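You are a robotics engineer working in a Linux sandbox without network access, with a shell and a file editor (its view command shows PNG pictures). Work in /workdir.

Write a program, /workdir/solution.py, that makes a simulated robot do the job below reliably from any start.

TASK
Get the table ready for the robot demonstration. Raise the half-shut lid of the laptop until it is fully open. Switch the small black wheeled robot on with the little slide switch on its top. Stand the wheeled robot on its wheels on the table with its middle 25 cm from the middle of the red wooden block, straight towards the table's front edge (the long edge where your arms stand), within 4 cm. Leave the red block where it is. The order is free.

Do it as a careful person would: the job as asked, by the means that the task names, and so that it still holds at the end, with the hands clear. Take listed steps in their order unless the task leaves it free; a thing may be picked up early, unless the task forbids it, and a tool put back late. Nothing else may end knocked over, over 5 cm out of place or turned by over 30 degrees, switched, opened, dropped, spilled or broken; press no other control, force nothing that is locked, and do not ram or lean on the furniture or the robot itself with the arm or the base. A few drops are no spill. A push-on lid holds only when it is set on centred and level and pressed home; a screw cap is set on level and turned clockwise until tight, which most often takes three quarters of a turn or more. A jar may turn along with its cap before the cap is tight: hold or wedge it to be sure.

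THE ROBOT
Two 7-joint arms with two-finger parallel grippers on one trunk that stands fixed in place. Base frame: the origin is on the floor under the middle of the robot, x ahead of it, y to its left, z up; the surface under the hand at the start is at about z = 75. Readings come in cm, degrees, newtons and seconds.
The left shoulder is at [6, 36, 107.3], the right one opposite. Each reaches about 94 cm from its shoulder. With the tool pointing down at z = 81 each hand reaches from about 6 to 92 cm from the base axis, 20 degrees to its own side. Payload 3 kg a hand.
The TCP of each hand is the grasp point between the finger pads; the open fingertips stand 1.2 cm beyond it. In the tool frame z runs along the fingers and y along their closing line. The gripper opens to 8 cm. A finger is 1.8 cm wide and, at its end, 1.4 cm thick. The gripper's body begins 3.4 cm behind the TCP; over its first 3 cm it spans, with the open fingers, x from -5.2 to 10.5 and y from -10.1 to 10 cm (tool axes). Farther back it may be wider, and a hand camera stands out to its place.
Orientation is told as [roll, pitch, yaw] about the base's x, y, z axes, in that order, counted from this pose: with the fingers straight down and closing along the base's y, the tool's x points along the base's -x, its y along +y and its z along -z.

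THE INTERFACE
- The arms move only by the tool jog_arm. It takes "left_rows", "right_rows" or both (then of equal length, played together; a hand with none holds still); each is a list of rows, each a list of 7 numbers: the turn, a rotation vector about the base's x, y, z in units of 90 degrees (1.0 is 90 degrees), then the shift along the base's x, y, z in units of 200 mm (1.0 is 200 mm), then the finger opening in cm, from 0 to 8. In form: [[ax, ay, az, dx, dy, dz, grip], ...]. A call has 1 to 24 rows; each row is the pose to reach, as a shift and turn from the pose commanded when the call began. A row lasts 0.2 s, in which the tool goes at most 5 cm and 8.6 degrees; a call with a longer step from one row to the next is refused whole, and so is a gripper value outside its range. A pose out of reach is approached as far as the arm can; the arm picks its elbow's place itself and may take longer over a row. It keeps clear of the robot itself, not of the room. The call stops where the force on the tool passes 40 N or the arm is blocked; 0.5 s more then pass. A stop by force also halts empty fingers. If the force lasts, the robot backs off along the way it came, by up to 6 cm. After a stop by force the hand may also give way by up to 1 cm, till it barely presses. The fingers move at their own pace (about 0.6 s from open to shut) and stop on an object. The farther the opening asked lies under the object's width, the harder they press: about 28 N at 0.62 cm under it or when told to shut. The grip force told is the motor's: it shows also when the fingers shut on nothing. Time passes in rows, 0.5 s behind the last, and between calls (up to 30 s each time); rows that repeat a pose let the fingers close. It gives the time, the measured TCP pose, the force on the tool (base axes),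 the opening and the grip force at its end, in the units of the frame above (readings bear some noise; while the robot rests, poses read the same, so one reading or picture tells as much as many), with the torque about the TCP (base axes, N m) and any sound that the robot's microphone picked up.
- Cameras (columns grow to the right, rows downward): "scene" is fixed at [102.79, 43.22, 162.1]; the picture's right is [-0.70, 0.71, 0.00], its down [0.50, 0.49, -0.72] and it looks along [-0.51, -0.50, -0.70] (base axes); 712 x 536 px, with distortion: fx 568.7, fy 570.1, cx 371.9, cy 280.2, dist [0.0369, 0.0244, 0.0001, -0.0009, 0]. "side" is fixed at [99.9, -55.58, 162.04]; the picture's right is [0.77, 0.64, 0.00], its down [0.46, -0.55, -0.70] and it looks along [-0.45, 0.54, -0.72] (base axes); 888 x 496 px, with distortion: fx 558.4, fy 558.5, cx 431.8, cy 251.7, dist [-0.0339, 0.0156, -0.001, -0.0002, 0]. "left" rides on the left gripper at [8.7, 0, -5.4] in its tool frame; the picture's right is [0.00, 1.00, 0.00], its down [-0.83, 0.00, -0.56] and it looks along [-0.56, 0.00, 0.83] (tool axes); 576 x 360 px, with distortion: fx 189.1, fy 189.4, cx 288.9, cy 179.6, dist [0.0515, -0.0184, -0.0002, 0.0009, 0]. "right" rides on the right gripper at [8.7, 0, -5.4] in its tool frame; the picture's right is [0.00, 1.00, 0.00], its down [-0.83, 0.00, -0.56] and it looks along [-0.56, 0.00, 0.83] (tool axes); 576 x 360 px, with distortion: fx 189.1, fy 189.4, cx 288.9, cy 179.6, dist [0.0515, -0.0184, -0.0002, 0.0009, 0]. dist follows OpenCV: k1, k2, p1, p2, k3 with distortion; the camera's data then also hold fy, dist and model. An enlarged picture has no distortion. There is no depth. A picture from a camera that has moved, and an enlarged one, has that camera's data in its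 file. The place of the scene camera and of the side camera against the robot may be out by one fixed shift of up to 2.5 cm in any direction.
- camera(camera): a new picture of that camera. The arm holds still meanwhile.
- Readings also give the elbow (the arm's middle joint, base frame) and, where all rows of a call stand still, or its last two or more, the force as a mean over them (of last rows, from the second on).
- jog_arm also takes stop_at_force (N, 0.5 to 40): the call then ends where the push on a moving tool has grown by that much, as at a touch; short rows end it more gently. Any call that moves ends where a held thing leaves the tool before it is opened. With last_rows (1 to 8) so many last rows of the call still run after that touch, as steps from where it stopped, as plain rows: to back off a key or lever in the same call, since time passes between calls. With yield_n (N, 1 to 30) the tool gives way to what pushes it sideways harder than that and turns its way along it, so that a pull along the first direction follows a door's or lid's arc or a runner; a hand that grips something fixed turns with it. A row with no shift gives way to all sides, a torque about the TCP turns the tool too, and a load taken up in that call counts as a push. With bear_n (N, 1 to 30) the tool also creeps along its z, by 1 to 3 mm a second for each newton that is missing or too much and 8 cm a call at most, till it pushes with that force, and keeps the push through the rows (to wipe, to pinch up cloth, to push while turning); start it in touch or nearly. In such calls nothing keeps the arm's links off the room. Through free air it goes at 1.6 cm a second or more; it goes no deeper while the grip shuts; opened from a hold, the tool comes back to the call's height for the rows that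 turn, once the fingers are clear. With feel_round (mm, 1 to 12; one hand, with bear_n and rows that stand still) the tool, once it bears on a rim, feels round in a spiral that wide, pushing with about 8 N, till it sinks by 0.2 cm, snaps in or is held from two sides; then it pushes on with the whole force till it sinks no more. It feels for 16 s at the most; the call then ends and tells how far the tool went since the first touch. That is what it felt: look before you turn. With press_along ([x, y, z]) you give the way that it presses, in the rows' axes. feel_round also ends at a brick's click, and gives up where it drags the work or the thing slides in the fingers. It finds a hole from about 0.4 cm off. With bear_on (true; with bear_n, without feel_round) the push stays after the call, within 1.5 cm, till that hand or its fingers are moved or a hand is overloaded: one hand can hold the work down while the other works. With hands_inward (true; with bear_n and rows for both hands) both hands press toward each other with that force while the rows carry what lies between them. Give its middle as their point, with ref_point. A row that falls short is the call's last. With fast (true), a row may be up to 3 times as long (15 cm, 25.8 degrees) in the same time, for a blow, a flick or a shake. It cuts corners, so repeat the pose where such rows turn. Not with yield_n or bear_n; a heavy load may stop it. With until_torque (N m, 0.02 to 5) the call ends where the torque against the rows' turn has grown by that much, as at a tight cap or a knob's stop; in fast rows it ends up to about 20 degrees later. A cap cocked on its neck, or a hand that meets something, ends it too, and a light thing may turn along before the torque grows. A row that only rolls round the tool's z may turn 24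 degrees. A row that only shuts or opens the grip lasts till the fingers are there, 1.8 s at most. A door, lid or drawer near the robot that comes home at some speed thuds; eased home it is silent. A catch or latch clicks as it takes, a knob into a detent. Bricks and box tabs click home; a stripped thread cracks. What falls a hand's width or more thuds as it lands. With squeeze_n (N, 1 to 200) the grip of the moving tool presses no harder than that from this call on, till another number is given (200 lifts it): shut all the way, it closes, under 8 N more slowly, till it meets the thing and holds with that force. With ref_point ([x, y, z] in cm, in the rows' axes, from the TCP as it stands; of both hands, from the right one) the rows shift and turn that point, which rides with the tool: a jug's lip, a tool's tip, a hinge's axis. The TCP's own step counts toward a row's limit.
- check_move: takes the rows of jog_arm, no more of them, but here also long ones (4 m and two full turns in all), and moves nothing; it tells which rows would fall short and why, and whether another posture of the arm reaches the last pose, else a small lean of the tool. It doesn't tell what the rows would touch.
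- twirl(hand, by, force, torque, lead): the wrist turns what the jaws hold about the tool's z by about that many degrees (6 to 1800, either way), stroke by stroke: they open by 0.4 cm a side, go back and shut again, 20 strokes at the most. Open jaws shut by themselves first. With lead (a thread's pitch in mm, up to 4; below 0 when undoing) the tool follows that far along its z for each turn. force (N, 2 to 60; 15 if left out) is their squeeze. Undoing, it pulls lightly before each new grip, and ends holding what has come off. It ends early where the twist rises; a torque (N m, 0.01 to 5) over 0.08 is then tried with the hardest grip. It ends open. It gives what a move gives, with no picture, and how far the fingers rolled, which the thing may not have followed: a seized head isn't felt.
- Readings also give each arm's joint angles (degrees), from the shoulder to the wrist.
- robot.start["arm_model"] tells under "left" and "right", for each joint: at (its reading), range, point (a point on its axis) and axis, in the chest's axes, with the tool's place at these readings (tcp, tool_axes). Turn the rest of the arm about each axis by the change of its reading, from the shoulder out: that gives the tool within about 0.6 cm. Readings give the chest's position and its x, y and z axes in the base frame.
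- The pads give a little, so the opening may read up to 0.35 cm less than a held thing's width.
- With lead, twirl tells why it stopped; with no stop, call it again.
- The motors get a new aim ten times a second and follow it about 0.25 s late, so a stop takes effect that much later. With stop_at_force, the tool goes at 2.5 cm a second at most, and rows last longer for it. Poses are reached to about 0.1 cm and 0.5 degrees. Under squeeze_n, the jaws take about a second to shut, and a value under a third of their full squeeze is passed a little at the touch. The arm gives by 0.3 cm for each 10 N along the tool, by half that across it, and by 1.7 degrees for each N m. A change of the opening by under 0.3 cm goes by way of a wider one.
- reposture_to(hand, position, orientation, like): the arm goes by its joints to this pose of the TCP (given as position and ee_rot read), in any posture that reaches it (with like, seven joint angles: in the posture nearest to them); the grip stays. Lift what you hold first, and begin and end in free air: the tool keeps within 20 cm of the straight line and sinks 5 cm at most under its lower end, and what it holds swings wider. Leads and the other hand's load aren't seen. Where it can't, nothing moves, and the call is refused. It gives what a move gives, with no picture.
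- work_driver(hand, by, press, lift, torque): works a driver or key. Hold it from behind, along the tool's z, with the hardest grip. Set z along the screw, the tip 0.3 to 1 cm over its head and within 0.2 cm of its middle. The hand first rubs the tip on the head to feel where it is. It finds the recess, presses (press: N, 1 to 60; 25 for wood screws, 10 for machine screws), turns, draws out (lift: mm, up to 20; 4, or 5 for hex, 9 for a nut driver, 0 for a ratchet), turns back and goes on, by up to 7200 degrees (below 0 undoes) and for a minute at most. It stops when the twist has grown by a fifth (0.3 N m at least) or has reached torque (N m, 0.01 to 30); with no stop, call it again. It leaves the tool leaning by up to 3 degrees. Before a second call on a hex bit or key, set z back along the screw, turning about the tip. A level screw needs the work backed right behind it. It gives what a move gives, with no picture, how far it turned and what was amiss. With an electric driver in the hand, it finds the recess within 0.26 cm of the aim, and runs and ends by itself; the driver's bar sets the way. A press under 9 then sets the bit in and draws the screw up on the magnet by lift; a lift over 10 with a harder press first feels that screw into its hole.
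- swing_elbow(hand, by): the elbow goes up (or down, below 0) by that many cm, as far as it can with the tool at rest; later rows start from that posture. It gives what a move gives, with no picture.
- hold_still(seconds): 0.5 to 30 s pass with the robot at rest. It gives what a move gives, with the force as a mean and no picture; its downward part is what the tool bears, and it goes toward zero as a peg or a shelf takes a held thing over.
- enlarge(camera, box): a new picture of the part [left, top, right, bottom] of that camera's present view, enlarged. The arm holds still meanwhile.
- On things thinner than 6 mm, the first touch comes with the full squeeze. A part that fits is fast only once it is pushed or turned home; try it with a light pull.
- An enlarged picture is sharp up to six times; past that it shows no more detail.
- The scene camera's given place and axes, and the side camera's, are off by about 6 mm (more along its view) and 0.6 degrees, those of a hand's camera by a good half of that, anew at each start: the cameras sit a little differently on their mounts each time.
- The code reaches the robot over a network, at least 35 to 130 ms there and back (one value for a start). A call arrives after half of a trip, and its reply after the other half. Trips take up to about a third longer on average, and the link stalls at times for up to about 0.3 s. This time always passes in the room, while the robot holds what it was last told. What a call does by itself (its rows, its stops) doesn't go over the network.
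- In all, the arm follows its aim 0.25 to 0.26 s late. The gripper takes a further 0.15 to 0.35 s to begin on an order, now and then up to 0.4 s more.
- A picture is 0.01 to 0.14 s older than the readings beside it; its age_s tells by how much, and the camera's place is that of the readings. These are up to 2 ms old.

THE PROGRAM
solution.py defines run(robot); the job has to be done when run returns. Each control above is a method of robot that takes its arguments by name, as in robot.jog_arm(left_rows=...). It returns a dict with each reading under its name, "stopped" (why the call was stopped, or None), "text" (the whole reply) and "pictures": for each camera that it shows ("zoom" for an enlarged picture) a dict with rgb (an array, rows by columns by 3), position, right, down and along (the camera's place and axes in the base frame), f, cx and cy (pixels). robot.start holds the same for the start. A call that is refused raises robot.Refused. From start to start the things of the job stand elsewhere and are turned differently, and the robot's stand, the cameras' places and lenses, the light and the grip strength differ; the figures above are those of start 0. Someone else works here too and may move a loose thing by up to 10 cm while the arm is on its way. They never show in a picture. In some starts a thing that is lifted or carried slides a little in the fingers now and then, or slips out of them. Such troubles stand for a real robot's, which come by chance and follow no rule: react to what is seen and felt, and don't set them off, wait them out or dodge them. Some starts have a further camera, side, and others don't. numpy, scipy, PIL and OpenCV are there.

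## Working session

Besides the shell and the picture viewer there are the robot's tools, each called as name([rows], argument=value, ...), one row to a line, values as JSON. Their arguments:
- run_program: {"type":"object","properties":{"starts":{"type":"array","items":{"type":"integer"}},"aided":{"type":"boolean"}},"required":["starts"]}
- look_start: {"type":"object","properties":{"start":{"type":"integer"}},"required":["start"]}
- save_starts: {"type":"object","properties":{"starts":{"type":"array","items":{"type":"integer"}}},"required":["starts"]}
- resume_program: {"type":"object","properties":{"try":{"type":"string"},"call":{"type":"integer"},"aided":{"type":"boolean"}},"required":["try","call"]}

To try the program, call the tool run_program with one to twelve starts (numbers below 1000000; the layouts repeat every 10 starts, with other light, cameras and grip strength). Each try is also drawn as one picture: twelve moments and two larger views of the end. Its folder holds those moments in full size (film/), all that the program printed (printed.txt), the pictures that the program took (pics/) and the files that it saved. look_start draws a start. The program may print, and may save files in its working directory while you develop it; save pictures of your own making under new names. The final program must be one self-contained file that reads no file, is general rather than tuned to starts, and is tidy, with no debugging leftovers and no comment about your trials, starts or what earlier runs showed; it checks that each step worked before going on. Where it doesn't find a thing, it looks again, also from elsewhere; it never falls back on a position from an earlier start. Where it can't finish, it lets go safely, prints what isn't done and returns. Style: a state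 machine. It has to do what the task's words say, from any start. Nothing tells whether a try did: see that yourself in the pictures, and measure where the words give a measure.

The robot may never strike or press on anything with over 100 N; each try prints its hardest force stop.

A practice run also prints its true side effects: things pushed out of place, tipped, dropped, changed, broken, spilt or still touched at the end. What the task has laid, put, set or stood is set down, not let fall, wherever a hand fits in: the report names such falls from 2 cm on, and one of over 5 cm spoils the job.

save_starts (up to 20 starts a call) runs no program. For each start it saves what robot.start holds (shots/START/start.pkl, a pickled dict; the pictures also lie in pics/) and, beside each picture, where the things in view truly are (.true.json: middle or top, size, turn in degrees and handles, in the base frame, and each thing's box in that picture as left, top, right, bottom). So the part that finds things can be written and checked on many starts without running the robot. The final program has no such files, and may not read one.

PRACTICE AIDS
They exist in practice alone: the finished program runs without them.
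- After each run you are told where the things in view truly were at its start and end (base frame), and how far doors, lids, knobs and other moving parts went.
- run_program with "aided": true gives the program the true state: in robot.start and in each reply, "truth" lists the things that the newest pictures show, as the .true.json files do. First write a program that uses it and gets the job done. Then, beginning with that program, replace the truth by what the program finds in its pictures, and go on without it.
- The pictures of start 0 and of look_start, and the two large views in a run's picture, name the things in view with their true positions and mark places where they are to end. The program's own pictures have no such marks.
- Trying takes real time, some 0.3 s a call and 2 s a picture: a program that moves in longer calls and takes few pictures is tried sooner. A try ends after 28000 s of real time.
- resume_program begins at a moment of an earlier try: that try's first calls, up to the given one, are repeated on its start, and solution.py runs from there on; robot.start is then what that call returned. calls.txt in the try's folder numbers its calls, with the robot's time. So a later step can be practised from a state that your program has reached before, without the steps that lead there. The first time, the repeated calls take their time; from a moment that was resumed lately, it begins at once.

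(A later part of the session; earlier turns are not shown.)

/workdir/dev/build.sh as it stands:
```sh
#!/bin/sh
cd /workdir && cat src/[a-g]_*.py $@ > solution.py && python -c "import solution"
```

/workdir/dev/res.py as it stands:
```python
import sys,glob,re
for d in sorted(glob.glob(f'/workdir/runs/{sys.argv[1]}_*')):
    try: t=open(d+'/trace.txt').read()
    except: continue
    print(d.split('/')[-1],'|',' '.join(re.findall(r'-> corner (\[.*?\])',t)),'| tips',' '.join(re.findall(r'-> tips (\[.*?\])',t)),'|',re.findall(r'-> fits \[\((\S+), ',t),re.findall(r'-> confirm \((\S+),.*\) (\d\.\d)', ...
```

```bash
cd /workdir && python dev/res.py 024 | cut -c1-260; grep -h '2.5}' runs/024_start7008/trace.txt | cut -c1-150; for s in 7018 52732; do grep '^==\|-> measure\|-> rover' runs/024_start$s/trace.txt | tail -14 | cut -c1-130; done; dev/build.sh; grep -c 'LOG\|pickle\|Spy' solution.py; md5sum solution.py; cp solution.py dev/solution_v025.py
```

```text
024_start107287 | [-0.63 -1.9   9.69] | tips [0.56 0.37 7.98] | ['28.5', '27.0', '28.0'] [('28.0', '0.6')] lid ['34.9', '134.4', '134.9'] stops 2 []
024_start52732 | [-0.7  -1.85  9.69] | tips [0.52 0.21 7.96] [0.53 0.28 8.06] [0.55 0.35 7.94] [0.64 0.27 7.99] | ['27.0', '26.0', '26.0'] [('28.0', '0.7')] lid ['34.9', '133.6', '133.5'] stops 6 []
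024_start63843 | [-0.7  -1.83  9.83] | tips [0.52 0.32 8.01] | ['28.0', '26.0', '26.0'] [('28.0', '0.4')] lid ['34.9', '133.8', '133.5'] stops 3 []
024_start7008 | [-0.72 -1.87  9.66] | tips [0.55 0.24 8.06] [0.66 0.24 8.09] | ['26.5', '31.5', '32.0'] [('24.0', '1.1')] lid ['35.2', '131.6', '132.0'] stops 5 []
024_start7018 | [-0.68 -1.75  9.65] | tips [0.65 0.36 8.  ] | ['28.0', '25.0', '24.5'] [('28.0', '0.5')] lid ['35.3', '133.4', '133.3'] stops 6 []
024_start7023 | [-0.71 -1.88  9.74] | tips [0.48 0.27 7.97] [0.64 0.27 8.12] [0.64 0.32 8.02] | ['28.5', '24.0', '30.0'] [('28.0', '0.4')] lid ['35.0', '134.5', '133.2'] stops 2 []
024_start7031 | [-0.73 -1.78  9.68] | tips [0.6  0.25 7.93] | ['28.5', '28.5', '30.0'] [('24.0', '0.1')] lid ['35.1', '135.3', '133.3'] stops 1 []
024_start7046 | [-0.7  -1.75  9.82] | tips [0.62 0.38 8.06] | ['28.0', '22.0', '22.5'] [('28.0', '0.4')] lid ['34.8', '134.2', '134.7'] stops 3 []
    34 62.3 jog r 24 {'stop_at_force': 2.5} [92.33, -29.57, 93.27] [0.0, 48.0, 138.1] F [0.1, -0.3, 0.5] gap 0.03 17.9 
    35 64.6 jog r 11 {'stop_at_force': 2.5} [92.99, -29.97, 92.56] [0.1, 48.1, 138.0] F [-0.8, 1.0, 0.2] gap 0.03 18.4 STOP stopped in row 8 (right ha
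  -> rover [32.84 24.66 74.94] 39.81 False [-0.03  0.22  0.34 -0.09  0.09  0.02]
== switch_on 146
  -> measure 1 (array([ 0.03,  0.04, -0.  ]), np.float64(-0.36)) [2]
== look_at_rover 162
  -> measure 1 None [3]
  -> measure 4 (array([ 0.04,  0.26, -0.05]), np.float64(-0.3)) [3, 3, 2, 3]
  -> rover [32.66 24.53 74.95] 38.7 True [-0.05  0.22  0.34 -0.11  0.15  0.03]
== inspect 183
== look_at_laptop 183
== look_at_block 191
== look_at_rover 197
  -> measure 1 (array([-0.09,  0.11, -0.05]), np.float64(-0.49)) [3]
  -> rover [32.66 24.52 74.95] 38.51 True [-0.05  0.22  0.34 -0.11  0.15  0.03]
== finish 203
== switch_on 267
  -> measure 1 (array([ 0.  ,  0.03, -0.01]), np.float64(-0.24)) [2]
== look_at_rover 283
  -> measure 1 None [3]
  -> measure 4 (array([ 0.03,  0.33, -0.02]), np.float64(-1.02)) [3, 2, 2, 3]
  -> rover [31.9  26.07 74.98] 40.98 True [ 0.03 -0.49 -0.68  0.09  0.16  0.02]
== inspect 304
== look_at_laptop 304
== look_at_block 312
== look_at_rover 318
  -> measure 1 None [2]
  -> measure 4 (array([-0.12,  0.16,  0.  ]), np.float64(-0.54)) [3, 3, 2, 3]
  -> rover [31.9  26.03 75.  ] 41.46 True [ 0.06 -0.48 -0.74  0.11  0.07 -0.01]
== finish 337
0
04c38bf6b525d2b331546f5d5a05d245  solution.py
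```

```bash
cd /workdir && md5sum solution.py && wc -l solution.py && python3 -c "import ast,sys; ast.parse(open('solution.py').read()); print('ok')" && grep -n -i -E "dbg|debug|truth|open\(|pickle|trial|start [0-9]" solution.py | head -20
```

```text
04c38bf6b525d2b331546f5d5a05d245  solution.py
1267 solution.py
ok
873:    def lid_is_open(self):
1062:        lid_due = 'laptop' in self.fresh and not self.lid_is_open() and self.may(self.raise_lid)
1254:            ('the lid is not seen to be fully open', 'laptop', self.lid_is_open()),
```

```bash
cd /workdir && sed -n 1,420p solution.py
```

```text
"""Get the table ready for the robot demonstration.

The program is a state machine: it surveys the table, raises the laptop's lid to its
stop, stands the wheeled robot in front of the red block, slides its power switch on,
and inspects the result.  Everything is found in the pictures of the two hand cameras.
Lengths are in cm, angles in degrees and forces in N; places are in the base frame
unless a thing's own frame is named.
"""
from collections import Counter
from dataclasses import dataclass, replace
from itertools import product

import cv2
import numpy as np
from scipy.optimize import least_squares
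from scipy.spatial.transform import Rotation

TABLE_Z = 75.0
GOAL_DISTANCE = 25.0        # from the block's middle towards the table's front edge
UP = np.array([0.0, 0.0, 1.0])


# ------------------------------------------------------------------------ geometry

def rot(axis, degrees):
    """The matrix of a turn about 'x', 'y' or 'z'."""
    return Rotation.from_euler(axis, degrees, degrees=True).as_matrix()


def wrap(degrees):
    return (degrees + 180.0) % 360.0 - 180.0


def bearing(vector):
    return float(np.degrees(np.arctan2(vector[1], vector[0])))


def flat_distance(a, b):
    return float(np.hypot(a[0] - b[0], a[1] - b[1]))


@dataclass(frozen=True)
class Place:
    """The own frame of a thing that stands on the table: z counts from the table top."""
    x: float
    y: float
    z: float = TABLE_Z
    yaw: float = 0.0

    @property
    def origin(self):
        return np.array([self.x, self.y, self.z])

    @property
    def axes(self):
        return rot('z', self.yaw)

    def moved_to(self, point):
        return replace(self, x=point[0], y=point[1])

    def world(self, points):
        return np.asarray(points, float) @ self.axes.T + self.origin

    def local(self, points):
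        return (np.asarray(points, float) - self.origin) @ self.axes


# ------------------------------------------------------------------------ pictures

MOUNT_SPREAD = np.array([0.35, 0.35, 0.5, 0.4, 0.4, 0.4])   # how far a camera may sit off
HAND_OUTLINES = [                                           # open fingers and palm, tool frame
    *([(x, side * y, z) for x in (-1.4, 1.4) for y, z in
       ((3.3, 1.6), (6.3, 1.6), (10.5, -3.4), (4.0, -3.4))] for side in (-1, 1)),
    list(product((-5.0, 2.8), (-14.0, 14.0), (-3.4,)))]


class View:
    """A hand camera's picture.  'mount' is the camera's own shift and turn on its mount."""

    def __init__(self, picture, mount=None):
        self.centre = np.asarray(picture['position'], float)
        self.axes = np.array([picture['right'], picture['down'], picture['along']], float)
        self.focal = np.array([picture['f'], picture.get('fy', picture['f'])], float)
        self.middle = np.array([picture['cx'], picture['cy']], float)
        self.dist = picture.get('dist')
        self.mount = np.zeros(6) if mount is None else mount
        rgb = np.asarray(picture['rgb'], np.float32)
        grey = rgb.mean(axis=2)
        low, high = np.percentile(grey, [70, 92])
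        self.tone = rgb / np.median(rgb[(grey >= low) & (grey <= high)], axis=0)  # table: 1
        self.grey = self.tone.mean(axis=2)
        self.free = np.ones(grey.shape, np.float32)      # 0 where the hand hides the room

    def hide_fingers(self, tcp, axes):
        for corners in HAND_OUTLINES:
            pixels = self.project(tcp + np.array(corners) @ axes.T, np.zeros(6))
            cv2.fillConvexPoly(self.free, cv2.convexHull(np.int32(pixels)), 0.0)

    def in_camera(self, points, mount=None):
        mount = self.mount if mount is None else mount
        turn = Rotation.from_rotvec(mount[3:], degrees=True).as_matrix()
        return ((np.asarray(points, float) - self.centre) @ self.axes.T - mount[:3]) @ turn

    def eye(self):
        return self.centre + self.mount[:3] @ self.axes

    def project(self, points, mount=None):
        """The pixels (column, row) at which points show."""
        seen = self.in_camera(points, mount)
        flat = np.clip(seen[..., :2] / np.maximum(seen[..., 2:], 1e-3), -20.0, 20.0)
        if self.dist is not None:
            k1, k2, p1, p2, k3 = self.dist
            x, y = flat[..., 0], flat[..., 1]
            r2 = np.minimum(x * x + y * y, 3.5)
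            swell = 1 + r2 * (k1 + r2 * (k2 + r2 * k3))
            flat = np.stack([x * swell + 2 * p1 * x * y + p2 * (r2 + 2 * x * x),
                             y * swell + 2 * p2 * x * y + p1 * (r2 + 2 * y * y)], axis=-1)
        return flat * self.focal + self.middle

    def sample(self, image, pixels):
        """An image's values at a grid of pixels; NaN where nothing of the room shows."""
        pixels = np.float32(pixels)
        values = cv2.remap(image, pixels, None, cv2.INTER_LINEAR, borderMode=cv2.BORDER_REPLICATE)
        values[cv2.remap(self.free, pixels, None, cv2.INTER_LINEAR) < 0.99] = np.nan
        return values


MAP_STEP = 0.5
MAP_X, MAP_Y = np.meshgrid(np.arange(5, 125, MAP_STEP), np.arange(-95, 95, MAP_STEP),
                           indexing='ij')


def plan_view(view, image, height):
    """An image laid out on the level plane at a height over the table."""
    plane = np.stack([MAP_X, MAP_Y, np.full_like(MAP_X, TABLE_Z + height)], axis=-1)
    return view.sample(image, view.project(plane))


def mean_of_known(layers):
    layers = np.array(layers)
    count = np.isfinite(layers).sum(axis=0)
    return np.where(count > 0, np.nansum(layers, axis=0) / np.maximum(count, 1), np.nan)


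def ramp(image, start, end):
    """0 up to 'start', 1 from 'end' on."""
    return np.float32(np.clip((image - start) / (end - start), 0.0, 1.0))


# ------------------------------------------------------------------------ table and block

BLOCK_HEIGHT, BLOCK_RADIUS = 9.0, 5.0
BLOCK_OUTLINE_HEIGHT = 6.0      # above its middle, as perspective enlarges the top face


def find_front_edge(views):
    """The table's edge at the arms: a point on it and the level direction out over it."""
    grey = mean_of_known([plan_view(view, view.grey, 0.0) for view in views])
    rise = np.nan_to_num(grey[4:] - grey[:-4])
    rise[int(45 / MAP_STEP):] = 0.0
    rows, columns = np.nonzero((rise > 0.15) & (np.nan_to_num(grey[4:]) > 0.55))
    x, y = MAP_X[rows + 2, columns], MAP_Y[rows + 2, columns]
    best_votes, best = 0, None
    for angle in np.arange(-30.0, 30.1, 0.5):
        inward = rot('z', angle)[:, 0]
        votes, steps = np.histogram(x * inward[0] + y * inward[1], np.arange(-50, 100, MAP_STEP))
        votes = np.convolve(votes, np.ones(4), 'same')
        if votes.max() > best_votes:
            best_votes, best = votes.max(), (inward * steps[votes.argmax()], -inward)
    long_enough = best_votes * MAP_STEP / 4 > 40.0
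    return best if long_enough else None


def find_block(views):
    """The middle of the red block, or None."""
    layers = []
    for view in views:
        red, green = view.tone[..., 0], view.tone[..., 1]
        redness = ramp(red, 0.22, 0.35) * (1 - ramp(green / np.maximum(red, 0.05), 0.4, 0.5))
        layers.append(plan_view(view, redness, BLOCK_OUTLINE_HEIGHT))
    redness = mean_of_known(layers)
    count, labels = cv2.connectedComponents(np.uint8(redness > 0.2))
    weights = [np.nansum(redness[labels == i]) for i in range(1, count)]
    if not weights or not 25 < max(weights) * MAP_STEP ** 2 < 250:
        return None
    blob = np.uint8(labels == 1 + np.argmax(weights))
    if np.isnan(redness[cv2.dilate(blob, np.ones((3, 3))) > 0]).any():
        return None                                     # partly hidden
    weight = np.nan_to_num(redness) * blob
    return np.array([np.average(MAP_X, weights=weight), np.average(MAP_Y, weights=weight),
                     TABLE_Z + BLOCK_HEIGHT / 2])


def spot_rover(views):
    """Places where a small black thing stands free on the table, the likeliest first."""
    dark = mean_of_known([plan_view(view, 1 - ramp(view.grey, 0.12, 0.5), 6.0) for view in views])
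    dark = np.float32(np.nan_to_num(dark, nan=0.5))
    radius = np.hypot(*np.mgrid[-24:25, -24:25]) * MAP_STEP
    core, ring = np.float32(radius < 4.5), np.float32((radius > 9) & (radius < 12))
    score = cv2.filter2D(dark, -1, core / core.sum() - ring / ring.sum())
    spots = []
    while len(spots) < 3 and score.max() > 0.45:
        peak = np.unravel_index(score.argmax(), score.shape)
        spots.append(Place(MAP_X[peak], MAP_Y[peak]))
        score[np.hypot(MAP_X - MAP_X[peak], MAP_Y - MAP_Y[peak]) < 12] = 0.0
    return spots


# ------------------------------------------------------------------------ laptop

# The laptop's frame lies under the middle of the hinge; its x runs from the front to the hinge.
HINGE_HEIGHT = 0.9
BASE_FRONT, BASE_BACK, BASE_TOP, HALF_WIDTH = -23.55, 0.55, 1.2, 17.4
LID_LENGTH = 23.5
LID_FACE, LID_MIDDLE = 0.4, 0.8         # offsets from the hinge, towards the lid's back
EDGE_POINTS, GOOD_SUPPORT = 14, 10


@dataclass(frozen=True)
class Laptop:
    place: Place
    angle: float

    def lid_point(self, radius, along, offset, angle=None):
        """A point of the lid; 'offset' counts towards the lid's back."""
        turn = rot('y', self.angle if angle is None else angle)
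        return self.place.world(turn @ [-radius, along, offset] + HINGE_HEIGHT * UP)

    def lid(self):
        return np.array([self.lid_point(radius, side * HALF_WIDTH, LID_MIDDLE) for radius, side in
                         ((0, 1), (LID_LENGTH, 1), (LID_LENGTH, -1), (0, -1))])

    def base(self):
        corners = (BASE_BACK, 1), (BASE_FRONT, 1), (BASE_FRONT, -1), (BASE_BACK, -1)
        return self.place.world([(x, side * HALF_WIDTH, BASE_TOP / 2) for x, side in corners])

    def middle(self):
        return self.place.world([BASE_FRONT / 2, 0.0, 5.0])

    def changed(self, step):
        """This laptop after a step in x, y, z, yaw and the lid's angle."""
        place = self.place
        return Laptop(Place(*(place.origin + step[:3]), place.yaw + step[3]), self.angle + step[4])

    def on_lid(self, points):
        """Points in the lid's own frame: it reaches along -x from the hinge, at z = 0."""
        from_hinge = self.place.local(points) - HINGE_HEIGHT * UP
        return from_hinge @ rot('y', self.angle) - LID_MIDDLE * UP

    def angle_of(self, point):
        """The angle at which the lid's face lies against a point."""
        x, _, z = self.place.local(point) - HINGE_HEIGHT * UP
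        return float(np.degrees(np.arctan2(z, -x) - np.arcsin(LID_FACE / np.hypot(x, z))))

    def meets(self, points, margin):
        """Whether any point is within 'margin' of the lid."""
        off_middle = np.abs(self.on_lid(points) + [LID_LENGTH / 2, 0, 0])
        return bool(np.all(off_middle - margin < [LID_LENGTH / 2, HALF_WIDTH, 0], axis=1).any())

    def covers(self, points, margin):
        """Whether any point, seen from above, is within 'margin' of the base."""
        off_middle = np.abs(self.place.local(points)[:, :2] - [BASE_FRONT / 2, 0])
        return bool(np.all(off_middle - margin < [-BASE_FRONT / 2, HALF_WIDTH], axis=1).any())

    def hides(self, points, eye):
        """Which points of the outline lie behind the lid (or nearly) as seen from 'eye'."""
        ends, start = self.on_lid(points), self.on_lid(eye)
        share = start[2] / (start[2] - ends[:, 2] + 1e-9)
        hit = start + share[:, None] * (ends - start)
        return ((share > 0) & (share < 0.99) & (np.abs(hit[:, 1]) < HALF_WIDTH + 1)
                & (hit[:, 0] < 1) & (hit[:, 0] > -LID_LENGTH - 1))

    def outline(self):
        """Points along the free edges of the base and of the lid, and the edges' directions."""
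        shares = np.linspace(0.08, 0.92, EDGE_POINTS)[:, None]
        edges = [(corners[i], corners[i + 1] - corners[i])
                 for corners in (self.base(), self.lid()) for i in range(3)]
        return (np.concatenate([start + shares * run for start, run in edges]),
                np.repeat([run / np.linalg.norm(run) for _, run in edges], EDGE_POINTS, axis=0))


def spot_laptop(views, front_edge):
    """The middle and turn of the laptop's dark oblong on the table, or None."""
    layers = []
    for view in views:
        red, blue = view.tone[..., 0], view.tone[..., 2]
        plain = ramp((blue + 0.03) / (red + 0.03), 0.35, 0.55)
        layers.append(plan_view(view, plain * (1 - ramp(view.grey, 0.3, 0.42)), BASE_TOP))
    plan = np.float32(np.nan_to_num(mean_of_known(layers), nan=0.3))
    point, outward = front_edge
    plan[(MAP_X - point[0]) * outward[0] + (MAP_Y - point[1]) * outward[1] > -1.0] = 0.0
    grid = np.stack(np.mgrid[-55:56, -55:56], axis=-1) * MAP_STEP
    best_score, best = 0.5, None
    for yaw in range(0, 180, 4):
        local = np.abs(grid @ rot('z', yaw)[:2, :2])
        beyond = np.maximum(local[..., 0] + BASE_FRONT / 2, local[..., 1] - HALF_WIDTH)
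        core, rim = np.float32(beyond < 0), np.float32((beyond > 0.5) & (beyond < 4))
        score = cv2.filter2D(plan, -1, core / core.sum() - rim / rim.sum())
        if score.max() > best_score:
            peak = np.unravel_index(score.argmax(), score.shape)
            best_score, best = score.max(), Place(MAP_X[peak], MAP_Y[peak], yaw=yaw)
    return best


def edge_marks(view, smooth, laptop, mount, reach):
    """Where the picture shows an edge within 'reach' of the points of the laptop's outline.

    Gives those points' numbers, the pixels found, the edges' normals in cm per pixel,
    and which points are in sight at all.
    """
    points, directions = laptop.outline()
    pixels = view.project(points, mount)
    run = view.project(points + 0.1 * directions, mount) - pixels + 1e-9
    normals = run[:, ::-1] * [1, -1] / np.linalg.norm(run, axis=1, keepdims=True)
    scale = np.maximum(view.in_camera(points, mount)[:, 2:], 1.0) / view.focal[0]
    across = np.linspace(-1, 1, 41)
    lines = pixels[:, None] + (across * (reach / scale + 2))[..., None] * normals[:, None]
    contrast = np.linalg.norm(view.sample(smooth, lines + 1.5 * normals[:, None])
                              - view.sample(smooth, lines - 1.5 * normals[:, None]), axis=2)
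    contrast *= 1 - 0.4 * across ** 2
    in_sight = np.isfinite(contrast).all(axis=1) & ~laptop.hides(points, view.centre)
    found = np.flatnonzero(in_sight & (contrast.max(axis=1) > 0.06))
    return found, lines[found, contrast[found].argmax(axis=1)], (normals * scale)[found], in_sight


def fit_laptop(views, laptop):
    """Fit the outline to the edges in one camera's pictures.

    Gives the laptop and its support: how many more points of the outline were met than
    missed, for each picture, on the base or on the lid, whichever is less.
    """
    smooth = [cv2.GaussianBlur(np.sqrt(view.tone), (0, 0), 0.8) for view in views]
    mount = np.zeros(6)
    for reach in (2.0, 1.2, 0.7, 0.5):
        marks = [edge_marks(*picture, laptop, mount, reach) for picture in zip(views, smooth)]

        def misses(state):
            points = laptop.changed(state[:5]).outline()[0]
            return np.concatenate([
                ((view.project(points[found], state[5:]) - pixels) * normals).sum(axis=1)
                for view, (found, pixels, normals, _) in zip(views, marks)])

        def cost(state):
            height = laptop.place.z + state[2] - TABLE_Z
            return np.r_[misses(state), 0.3 * state[5:] / MOUNT_SPREAD, height, 0.01 * state[:5]]

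        state = least_squares(cost, np.r_[np.zeros(5), mount], loss='soft_l1', f_scale=0.2,
                              ftol=1e-3).x
        met = np.concatenate([mark[0] for mark in marks])[np.abs(misses(state)) < 0.4]
        laptop, mount = laptop.changed(state[:5]), state[5:]
    votes = 2 * np.bincount(met, minlength=6 * EDGE_POINTS) - sum(mark[3] * 1 for mark in marks)
    return laptop, votes.reshape(2, -1).sum(axis=1).min() / len(views)


def find_laptop(views, spot):
    """The laptop near a spot, whichever side its hinge is on and however open it is, or None."""
    guesses = []
    for yaw in (spot.yaw, spot.yaw + 180):
        hinge = replace(spot, yaw=yaw).world([-BASE_FRONT / 2, 0, 0])
        guesses += [Laptop(Place(*hinge, wrap(yaw)), angle) for angle in range(20, 140, 10)]
    fits = [fit_laptop(views, guess) for guess in guesses]
    fits = [fit for fit in fits if 12 < fit[0].angle < 150 and fit[1] >= GOOD_SUPPORT]
    return max(fits, key=lambda fit: fit[1])[0] if fits else None


# ------------------------------------------------------------------------ wheeled robot

# The wheeled robot ("rover") has its x towards the end with the round socket, away from the caster.
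ROVER_RADIUS, WIRES_RADIUS, BOARD_HEIGHT, ROVER_HEIGHT = 7.0, 3.0, 9.0, 12.7
KNOB_OFF, KNOB_ON = np.array([-0.1, -1.84, 9.87]), np.array([0.6, -1.84, 9.87])
POWER_LAMP = np.array([3.1, 1.64, 9.15])

BLACK, BOARD, GREY, WHITE = (.13, .13, .12), (.18, .2, .15), (.42, .42, .4), (.6, .6, .6)
TEAL, ORANGE, BROWN, BRASS = (.27, .37, .33), (.75, .37, .23), (.4, .25, .21), (.69, .58, .35)
GLOW = (.65, .7, .7)
ROVER_TOP = [       # its look from above: oblongs (x, x, y, y), discs (x, y, radius) and wires
    ('oblong', (-0.8, 4.0, 4.2, 5.0), BLACK), ('oblong', (-0.8, 4.0, -5.0, -4.2), BLACK),
    ('oblong', (-0.8, 3.8, -3.7, 3.7), BLACK), ('oblong', (-4.0, 5.4, -2.8, 3.2), BLACK),
    ('oblong', (-1.15, 4.85, -2.3, 2.3), BOARD), ('oblong', (-2.5, -1.2, -0.6, 0.8), GREY),
    ('oblong', (-2.5, -1.8, 1.2, 2.6), GREY), ('oblong', (-0.9, 4.6, 0.35, 1.0), TEAL),
    ('oblong', (-0.9, 1.35, -2.3, -1.36), GREY), ('oblong', (3.82, 4.9, -2.37, -1.29), BLACK),
    ('disc', (4.36, -1.83, 0.46), GREY), ('disc', (4.36, -1.83, 0.29), BLACK),
    ('disc', (4.36, -1.83, 0.12), BRASS), ('oblong', (2.25, 2.74, 1.5, 1.84), WHITE),
    ('wire', ((-3.25, -1.85), (-0.9, 0.85)), ORANGE),
    ('wire', ((-5.2, -0.8), (-2.6, -1.3), (0.0, -0.8), (1.5, 0.1), (5.5, 1.0)), BROWN),
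    ('wire', ((-3.6, 2.0), (-5.3, 0.5), (-3.6, -0.9)), BLACK)]
LANDMARKS = [       # the socket, the lamp with its neighbour, the switch: middle and half size
    ((4.36, -1.83, 9.58), (0.5, 0.5)), ((2.69, 1.67, 9.16), (0.65, 0.35)),
    ((0.24, -1.83, 9.32), (1.35, 0.62))]


def patch_grid(middle, half, step):
    """A level grid of points round 'middle': x grows with the column, y with the row."""
    x, y = (np.arange(-round(size / step), round(size / step) + 1) * step for size in half)
    return np.stack(np.meshgrid(x, y, [0.0]), axis=-1)[:, :, 0] + middle


def draw_rover(knob, lamp, step=0.02, half=7.0):
    """A function that gives the shades of the rover's top at a grid of points.

    'knob' is where the switch's knob stands and 'lamp' the shade of the power lamp.
    """
    image = np.full((2 * round(half / step) + 1,) * 2 + (3,), 0.9, np.float32)
    squares = [('oblong', (x - size, x + size, y - size, y + size), colour)
               for (x, y, _), size, colour in ((knob, 0.27, BLACK), (POWER_LAMP, 0.13, lamp))]
    for kind, shape, colour in ROVER_TOP + squares:
        at = np.int32(np.round((np.array(shape) + half) / step))
        if kind == 'oblong':
            image[at[2]:at[3] + 1, at[0]:at[1] + 1] = colour
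        elif kind == 'disc':
            cv2.circle(image, at[:2].tolist(), round(shape[2] / step), colour, -1)
        else:
            cv2.polylines(image, [at], False, colour, round(0.3 / step))
    image = cv2.GaussianBlur(image, (0, 0), 0.04 / step)
    return lambda points: cv2.remap(image, np.float32((points[..., :2] + half) / step), None,
                                    cv2.INTER_LINEAR, borderMode=cv2.BORDER_REPLICATE)


drawn_off, drawn_on = draw_rover(KNOB_OFF, TEAL), draw_rover(KNOB_ON, GLOW)
```

```bash
cd /workdir && sed -n 420,860p solution.py
```

```text
def seen_patch(view, place, middle, half, step):
    """A level patch of the rover as a picture shows it, in the drawing's shades."""
    pixels = view.project(place.world(patch_grid(middle, half, step)))
    return np.sqrt(np.nan_to_num(view.sample(view.tone, pixels), nan=0.8))


def match_rover(view, near, reach):
    """The rover's rough place within 'reach' of another, in a picture from above, or None."""
    step, half, dull = 0.1, 5.5, 0.5
    frame = replace(near, yaw=0.0)
    seen = seen_patch(view, frame, BOARD_HEIGHT * UP, (reach + half,) * 2, step)
    seen = cv2.GaussianBlur(np.minimum(seen, dull), (0, 0), 1.2)
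    grid = patch_grid(np.zeros(3), (half, half), step)
    best_score, best = 0.6, None
    for yaw in range(-180, 180, 3):
        drawn = cv2.GaussianBlur(np.minimum(drawn_off(grid @ rot('z', yaw)), dull), (0, 0), 1.2)
        scores = cv2.matchTemplate(seen, drawn, cv2.TM_CCOEFF_NORMED)
        _, score, _, (column, row) = cv2.minMaxLoc(scores)
        if score > best_score:
            best_score = score
            best = Place(near.x + column * step - reach, near.y + row * step - reach, near.z, yaw)
    return best


def find_landmarks(view, place, reach):
    """The landmarks that show within 'reach' of where 'place' puts them, with their pixels."""
    step, marks = 0.025, []
    for point, half in LANDMARKS:
        grid = patch_grid(point, half, step)
        seen = np.minimum(seen_patch(view, place, point, np.add(half, reach), step), 0.7)
        scores = np.maximum(*(cv2.matchTemplate(seen, drawn(grid), cv2.TM_CCOEFF_NORMED)
                              for drawn in (drawn_off, drawn_on)))
        _, score, _, peak = cv2.minMaxLoc(scores)
        shift = (np.array(peak) - (np.array(scores.shape[::-1]) - 1) / 2) * step
        if score > 0.62 and np.abs(shift).max() < reach - step:
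            marks.append((point, view.project(place.world(np.add(point, [*shift, 0.0])))))
    return marks


class RoverGauge:
    """Measures the rover with one hand's camera, and learns how that camera sits on its mount."""

    def __init__(self):
        self.mount = np.zeros(6)
        self.table_z = TABLE_Z
        self.settled = []           # (place, sightings) of earlier stands of the rover

    def misses(self, place, sightings, mount):
        """How far each sighting lies from its landmark, in cm across the line of sight."""
        rows = [(view.project(place.world(point), mount) - pixel)
                * view.in_camera(place.world(point), mount)[2] / view.focal
                for view, point, pixel in sightings]
        return np.reshape(rows, (-1, 2))

    def adjust(self, stands):
        """The places and the mount that fit all sightings best."""
        def unpack(state):
            return [(Place(x, y, state[6], yaw), sightings) for (x, y, yaw), (_, sightings)
                    in zip(state[7:].reshape(-1, 3), stands)]

        def cost(state):
            misses = [self.misses(*stand, state[:6]).ravel() / 0.04 for stand in unpack(state)]
            return np.concatenate([*misses, state[:6] / MOUNT_SPREAD, [(state[6] - TABLE_Z) / 0.3]])

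        places = [[place.x, place.y, place.yaw] for place, _ in stands]
        start = np.concatenate([self.mount, [self.table_z], *places])
        state = least_squares(cost, start, loss='soft_l1').x
        return unpack(state), state[:6]

    def measure(self, views, place):
        """The rover's exact place near a rough one, or None where the pictures don't agree."""
        mount = self.mount
        for reach in (1.2, 0.5):
            sightings = []
            for view in views:
                view.mount = mount
                sightings += [(view, *mark) for mark in find_landmarks(view, place, reach)]
            if len(sightings) < 2:
                return None
            stands, mount = self.adjust([*self.settled, (place, sightings)])
            place = stands[-1][0]
        close = np.linalg.norm(self.misses(place, sightings, mount), axis=1) < 0.15
        sightings = [sighting for sighting, good in zip(sightings, close) if good]
        counts = [sum(sighting[0] is view for sighting in sightings) for view in views]
        if np.mean(counts) < 2 or counts[-1] < 2:
            return None
        if len(views) > 1:
            self.settled = [*stands[:-1][-2:], (place, sightings)]
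            self.mount, self.table_z = mount, place.z
        return place


def is_switched_on(view, place):
    """Whether the knob stands at its far end and the power lamp glows, in a picture from above."""
    def shade(point, half):
        return seen_patch(view, place, point, (half, half), 0.025).reshape(-1, 3)

    knob_over = shade(KNOB_ON, 0.15).mean() < shade(KNOB_OFF, 0.15).mean()
    return bool(knob_over and np.percentile(shade(POWER_LAMP, 0.2)[:, 1], 85) > 0.8)


# ------------------------------------------------------------------------ arms

FINGERS_DOWN = np.diag([-1.0, 1.0, -1.0])       # the tool's axes at roll, pitch and yaw 0
HALF_TURN = rot('z', 180)
TIP, FINGER_HALF_WIDTH = 1.2, 0.9
CAMERA_AT = np.array([8.7, 0.0, -5.4])
CAMERA_TILT = 34.17
CAMERA_AXES = np.array([[0, 1, 0], [-1, 0, 0], [0, 0, 1]]) @ rot('y', CAMERA_TILT)
HAND_POINTS = np.array([(0.0, 0.0, TIP),
                        *product((-5.2, 0, 5, 10.5), range(-10, 11, 4), (-3.4, -7, -11))])
CRUISE_Z = TABLE_Z + 33.0       # above all that stands on the table
EASY_REACH = 57.0               # from the shoulder: neither cramped nor stretched
STAND_OFF = 8.0
MAX_ROWS = 24


class Setback(Exception):
    """A step did not go as planned; the hand withdraws and the job takes stock."""


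@dataclass(frozen=True)
class Pose:
    """The place of a hand's TCP and its tool axes (as columns)."""
    position: np.ndarray
    axes: np.ndarray

    def back(self, distance):
        return self.shifted(-distance * self.axes[:, 2])

    def shifted(self, shift):
        return Pose(self.position + shift, self.axes)

    def raised_to(self, height):
        return self.shifted(max(0.0, height - self.position[2]) * UP)

    def world(self, points):
        return self.position + np.asarray(points) @ self.axes.T


def pose_with(tool_point, at, axes):
    """The pose that puts a point of the tool at a given place."""
    return Pose(at - axes @ tool_point, axes)


def looking_at(target, distance, heading, tilt, beyond=0.0):
    """The pose whose camera sees 'target' along a line that leans by 'tilt' towards 'heading'.

    The camera aims 'beyond' degrees farther, which keeps a large thing clear of the fingers.
    """
    sight = rot('z', heading) @ rot('y', -tilt) @ -UP
    axes = rot('z', heading) @ rot('y', CAMERA_TILT - tilt - beyond) @ FINGERS_DOWN
    return pose_with(CAMERA_AT, target - distance * sight, axes)


class Arm:
    """One arm with its hand and camera: readings, paths and moves."""

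    def __init__(self, robot, name):
        self.robot, self.name = robot, name
        self.side = 1 if name == 'left' else -1
        self.shoulder = np.array([6.0, 36.0 * self.side, 107.3])
        self.rest = Pose(np.array([38.0, 60.0 * self.side, 121.0]), FINGERS_DOWN)
        self.reply = robot.start
        self.grip = 8.0
        self.gauge = RoverGauge()

    # readings

    def reading(self, key):
        return self.reply[f'{self.name}_{key}']

    @property
    def pose(self):
        turn = Rotation.from_euler('xyz', self.reading('ee_rot'), degrees=True)
        return Pose(np.array(self.reading('position'), float), turn.as_matrix() @ FINGERS_DOWN)

    @property
    def gap(self):
        return self.reading('finger_gap')

    def upward_force(self, seconds):
        """The mean upward force on the hand while it holds still."""
        self.reply = self.robot.hold_still(seconds=seconds)
        return self.reply.get(f'{self.name}_mean force', self.reading('contact_force'))[2]

    def picture(self, target=None, half=None):
        """The whole view, or one enlarged to 'half' cm on each side of 'target'."""
        self.reply = self.robot.hold_still(seconds=0.5)
        pose = self.pose
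        if half is None:
            picture = self.robot.camera(camera=self.name)['pictures'][self.name]
        else:
            lens = self.robot.start['pictures'][self.name]
            seen = CAMERA_AXES @ ((target - pose.position) @ pose.axes - CAMERA_AT)
            middle = lens['f'] * seen[:2] / seen[2] + [lens['cx'], lens['cy']]
            size = lens['f'] * half / seen[2] * np.array([1.6, 1.0])
            last_pixel = np.array(lens['rgb'].shape[1::-1]) - 1
            box = np.clip([middle - size, middle + size], 0, last_pixel).astype(int).ravel()
            picture = self.robot.enlarge(camera=self.name, box=box.tolist())['pictures']['zoom']
        view = View(picture, self.gauge.mount)
        view.hide_fingers(pose.position, pose.axes)
        return view

    # paths

    def bearing_to(self, point):
        return bearing(point - self.shoulder)

    def strain(self, points):
        """How far the worst of the points lies from the arm's easy reach."""
        return max(abs(flat_distance(self.shoulder, point) - EASY_REACH) for point in points)

    def lean_and_heading(self, pose):
        """A pose's turn as a lean of the fingers and a heading within the wrist's range."""
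        lean = Rotation.align_vectors([pose.axes[:, 2]], [-UP])[0]
        heading = bearing((lean.inv().as_matrix() @ pose.axes @ FINGERS_DOWN)[:, 0])
        middle = self.bearing_to(pose.position) - 45.0 * self.side
        return np.r_[lean.as_rotvec(degrees=True), middle + wrap(heading - middle)]

    def between(self, poses, step, turn):
        """A path from here through the poses, in steps of at most 'step' cm and 'turn' degrees."""
        path, start = [], self.pose
        for end in poses:
            first, last = self.lean_and_heading(start), self.lean_and_heading(end)
            angle = np.linalg.norm(last[:3] - first[:3]) + abs(last[3] - first[3])
            run = end.position - start.position
            count = int(max(1, np.ceil(np.linalg.norm(run) / step), np.ceil(angle / turn)))
            for share in np.arange(1, count + 1) / count:
                now = first + share * (last - first)
                lean = Rotation.from_rotvec(now[:3], degrees=True).as_matrix()
                axes = lean @ rot('z', now[3]) @ FINGERS_DOWN
                path.append(Pose(start.position + share * run, axes))
            start = end
        return path

    def rows(self, path, turning=True):
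        start, rows = self.pose, []
        for pose in path:
            turn = Rotation.from_matrix(pose.axes @ start.axes.T).as_rotvec(degrees=True) * turning
            rows.append(np.r_[turn / 90, (pose.position - start.position) / 20, self.grip].tolist())
        return {f'{self.name}_rows': rows}

    def flight(self, pose):
        """The corners of a way to 'pose' that passes over all that stands on the table."""
        height = max(CRUISE_Z, min(self.pose.position[2], pose.position[2]))
        return [self.pose.raised_to(height), pose.raised_to(height), pose]

    def can_follow(self, poses):
        try:
            reply = self.robot.check_move(**self.rows(self.between(poses, 60.0, 60.0)))
        except self.robot.Refused:
            return False
        return 'every row is in reach' in reply['text']

    def reaches(self, poses):
        """Whether the hand can fly to the first pose and go on through the others."""
        return self.can_follow([*self.flight(poses[0]), *poses[1:]])

    # moves

    def follow(self, poses, step=4.0, turning=True, **guards):
        """Go through the poses at 'step' cm a row; False where a touch or a limit ends the move."""
        path = self.between(poses, step, 7.5)
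        for first in range(0, len(path), MAX_ROWS):
            part = path[first:first + MAX_ROWS]
            self.reply = self.robot.jog_arm(**self.rows(part, turning), **guards)
            short_by = np.linalg.norm(self.pose.position - part[-1].position)
            if self.reply['stopped'] or short_by > 1.5:
                return False
        return True

    def slide(self, position, step, **guards):
        """Go straight to a place and leave the hand's turn as it is."""
        return self.follow([Pose(position, self.pose.axes)], step, turning=False, **guards)

    def fly(self, pose):
        """Go to a pose with the fingers open, over all that stands on the table."""
        if (np.linalg.norm(pose.position - self.pose.position) < 0.5 and self.grip == 8.0
                and np.allclose(pose.axes, self.pose.axes, atol=0.02)):
            return
        self.grip = 8.0
        if not self.follow(self.flight(pose)):
            raise Setback(f'the {self.name} hand was held up on its way')

    def set_grip(self, grip, rows=4, **options):
        self.grip = grip
        self.reply = self.robot.jog_arm(**self.rows([self.pose] * rows), **options)

    def withdraw(self):
        """Back away along the fingers, slowly at first, and climb to the cruising height."""
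        start = self.pose
        self.slide(start.back(2.0).position, 0.4)
        self.slide(start.back(STAND_OFF).position, 2.0)
        self.climb()

    def climb(self):
        """Rise straight up or, where the arm has no room for that, towards its easy reach."""
        top = self.pose.raised_to(CRUISE_Z)
        outward = (top.position - self.shoulder) * [1, 1, 0]
        to_ease = outward * (EASY_REACH / np.linalg.norm(outward) - 1)
        for share in (0.0, 0.25, 0.5, 0.75):
            end = top.shifted(share * to_ease)
            if self.can_follow([end]) and self.slide(end.position, 4.0):
                return


# ------------------------------------------------------------------------ how things are handled

LID_STOP = 130.0            # where the lid meets its stop
LID_OPEN = 127.0            # from this angle on it counts as fully open
LID_NEAR_STOP = 118.0       # from this angle on it is pushed gently
PUSH_RADIUS, ENTRY_RADIUS, ENTRY_GAP = 21.7, 26.5, 1.8
PUSH_PLACES = (11, 14, 6, 0, -6, -11)           # from the lid's middle towards the arm's own side
PUSH_PITCHES = (42, 52, 30)
PUSH_ENDS = (LID_STOP + 3, LID_STOP - 2, LID_STOP - 10, LID_STOP - 20)  # as far as the arm reaches

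GRASP_TIPS = np.array([0.6, 0.3, 8.0])          # fingertips beside the boards, clear of the wires
GRASP_AXES = rot('y', -18) @ HALF_TURN @ FINGERS_DOWN
GRASP_OPEN, GRASP_SHUT, GRASP_WIDTHS = 6.9, 4.95, (5.3, 6.3)
CARRY_HEIGHT, CARRY_STRETCH, ROVER_WEIGHT = 1.0, 3.0, 4.4
GOAL_TOLERANCE = 2.0

# The rover rolls away from a plain push, so the switch is pinched: one finger's corner stands
# behind the knob while the other bears against the socket at the board's end.
PINCH_AXES = rot('z', 8) @ rot('y', 5) @ rot('x', 20) @ rot('z', 90) @ FINGERS_DOWN
PINCH_CORNER = np.array([-0.68, -1.8, 9.68])
PINCH_OPEN, PINCH_SHUT, PINCH_RELEASE = 6.1, 4.1, 5.7
PINCH_NUDGES = np.array([(0, 0, 0), (0, 0.1, -0.1), (-0.15, -0.1, 0.1), (-0.1, 0, -0.2)])

# Ways to look at a thing, the best first: the camera's distance, its heading (counted outwards
# from the arm's own) and its tilt.
LAPTOP_LOOKS = [(52, -8, 33), (52, 35, 33), (52, -35, 38), (55, 15, 45), (50, 10, 20)]
BLOCK_LOOKS = [(36, 0, 10), (36, -60, 10), (38, 0, 30), (42, 0, 45)]
ROVER_TOP_LOOKS = [(28, -100, 5), (28, -40, 8), (28, -160, 5), (26, -70, 16), (30, 0, 20)]
ROVER_SIDE_LOOKS = [(22, -130, 32), (22, -55, 30), (22, 10, 32), (25, 50, 32)]
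ROVER_CROSS_LOOKS = [(22, 70, 5), (22, 20, 8), (22, -170, 5), (24, 0, 20)]
SURVEY_PLACES = [(52, 25, 121), (60, 45, 122), (40, 16, 124), (68, 22, 120), (45, 60, 121)]


def lid_push(laptop, along, pitch, camera_up, end):
    """The shut fingers' way in under the lid's edge, and their pose for each angle up to 'end'.

    They bear on the lid 'along' cm from its middle and point down by 'pitch'.
    """
    axes = laptop.place.axes @ rot('y', pitch - 90) @ FINGERS_DOWN
    edge = np.array([-FINGER_HALF_WIDTH, 0.0, TIP])
    if camera_up:
        axes, edge = axes @ HALF_TURN, HALF_TURN @ edge

    def at(angle, radius=PUSH_RADIUS, gap=0.0):
        return pose_with(edge, laptop.lid_point(radius, along, LID_FACE - gap, angle), axes)

    entry = at(laptop.angle, ENTRY_RADIUS, ENTRY_GAP)
    way_in = [entry.back(STAND_OFF), entry, at(laptop.angle, gap=ENTRY_GAP)]
    angles = np.arange(end, laptop.angle - 3, -2.5)[::-1]
    return way_in, {angle: at(angle) for angle in angles}


def grasp_pose(rover, flipped):
    axes = rover.axes @ GRASP_AXES @ (HALF_TURN if flipped else np.eye(3))
    return pose_with(np.array([0.0, 0.0, TIP]), rover.world(GRASP_TIPS), axes)


def pinch_pose(rover, flipped, nudge):
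    corner = np.array([-FINGER_HALF_WIDTH, PINCH_OPEN / 2, TIP])
    pose = pose_with(corner, rover.world(PINCH_CORNER + nudge), rover.axes @ PINCH_AXES)
    return Pose(pose.position, pose.axes @ HALF_TURN) if flipped else pose


@dataclass
class Load:
    """The rover in an arm's fingers."""
    arm: Arm
    floor: float            # the hand's height with the rover on the table
    empty_force: float      # the upward force that the empty hand reads
    gap: float = 0.0        # the fingers' opening as they took hold
    way: tuple = ()         # the hand's poses along the rest of the carry

    def hangs(self):
        """Whether the fingers bear the rover's weight."""
        return self.empty_force - self.arm.upward_force(0.6) > 0.4 * ROVER_WEIGHT

    def is_firm(self):
        return self.hangs() and abs(self.arm.gap - self.gap) < 0.25

    def let_go(self):
        """Lower the rover until the table bears it, then open the fingers."""
        arm, touches = self.arm, 0
        for _ in range(12):
            height = arm.pose.position[2] - self.floor
            landed = touches > (0 if height < 0.25 else 2)
            if landed or height < -0.4 or not self.hangs():
                break
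            lower = arm.pose.position - max(0.15, height - 0.15) * UP
            touches += not arm.slide(lower, 0.06, stop_at_force=3.0)
        arm.set_grip(GRASP_OPEN, rows=5)


# ------------------------------------------------------------------------ the state machine

class Job:
    """Each state is a method that gives the next state.

    'decide' picks the next step from what has been seen.  Whatever a hand has touched is
    looked at again before the job goes on, and a setback leads through 'recover' to 'decide'.
    """

    MOST_TRIES = {'survey': len(SURVEY_PLACES), 'look_at_laptop': 10, 'raise_lid': 5,
                  'look_at_block': 14, 'look_at_rover': 36, 'pick_up': 14, 'switch_on': 8,
                  'inspect': 4}

    def __init__(self, robot):
        self.robot = robot
        self.arms = [Arm(robot, 'left'), Arm(robot, 'right')]
        self.arm = None                 # the arm at work; the other one rests
        self.load = None                # set while the rover is in the fingers
        self.tries = Counter()
        self.front_edge = None
        self.block = None
        self.laptop_spot, self.laptop = None, None      # a rough place, and the measured thing
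        self.rover_spots, self.rover = [], None
        self.switched_on = False
        self.fresh = set()              # the things seen since they last may have moved
        self.lid_waits = False          # no hand gets at the lid before the rover is away
        self.hands_swapped = False      # the hand with the easier reach did not get at the rover
        self.missed_looks = 0           # looks in a row that did not make out the rover
        self.inspected = False

    def run(self):
        state = self.survey
        while state is not None:
            name = state.__name__
            self.tries[name] += 1
            try:
                state = state()
            except (Setback, self.robot.Refused) as setback:
                print(f'{name}: {setback}')
                state = {'recover': self.finish, 'finish': None}.get(name, self.recover)
```

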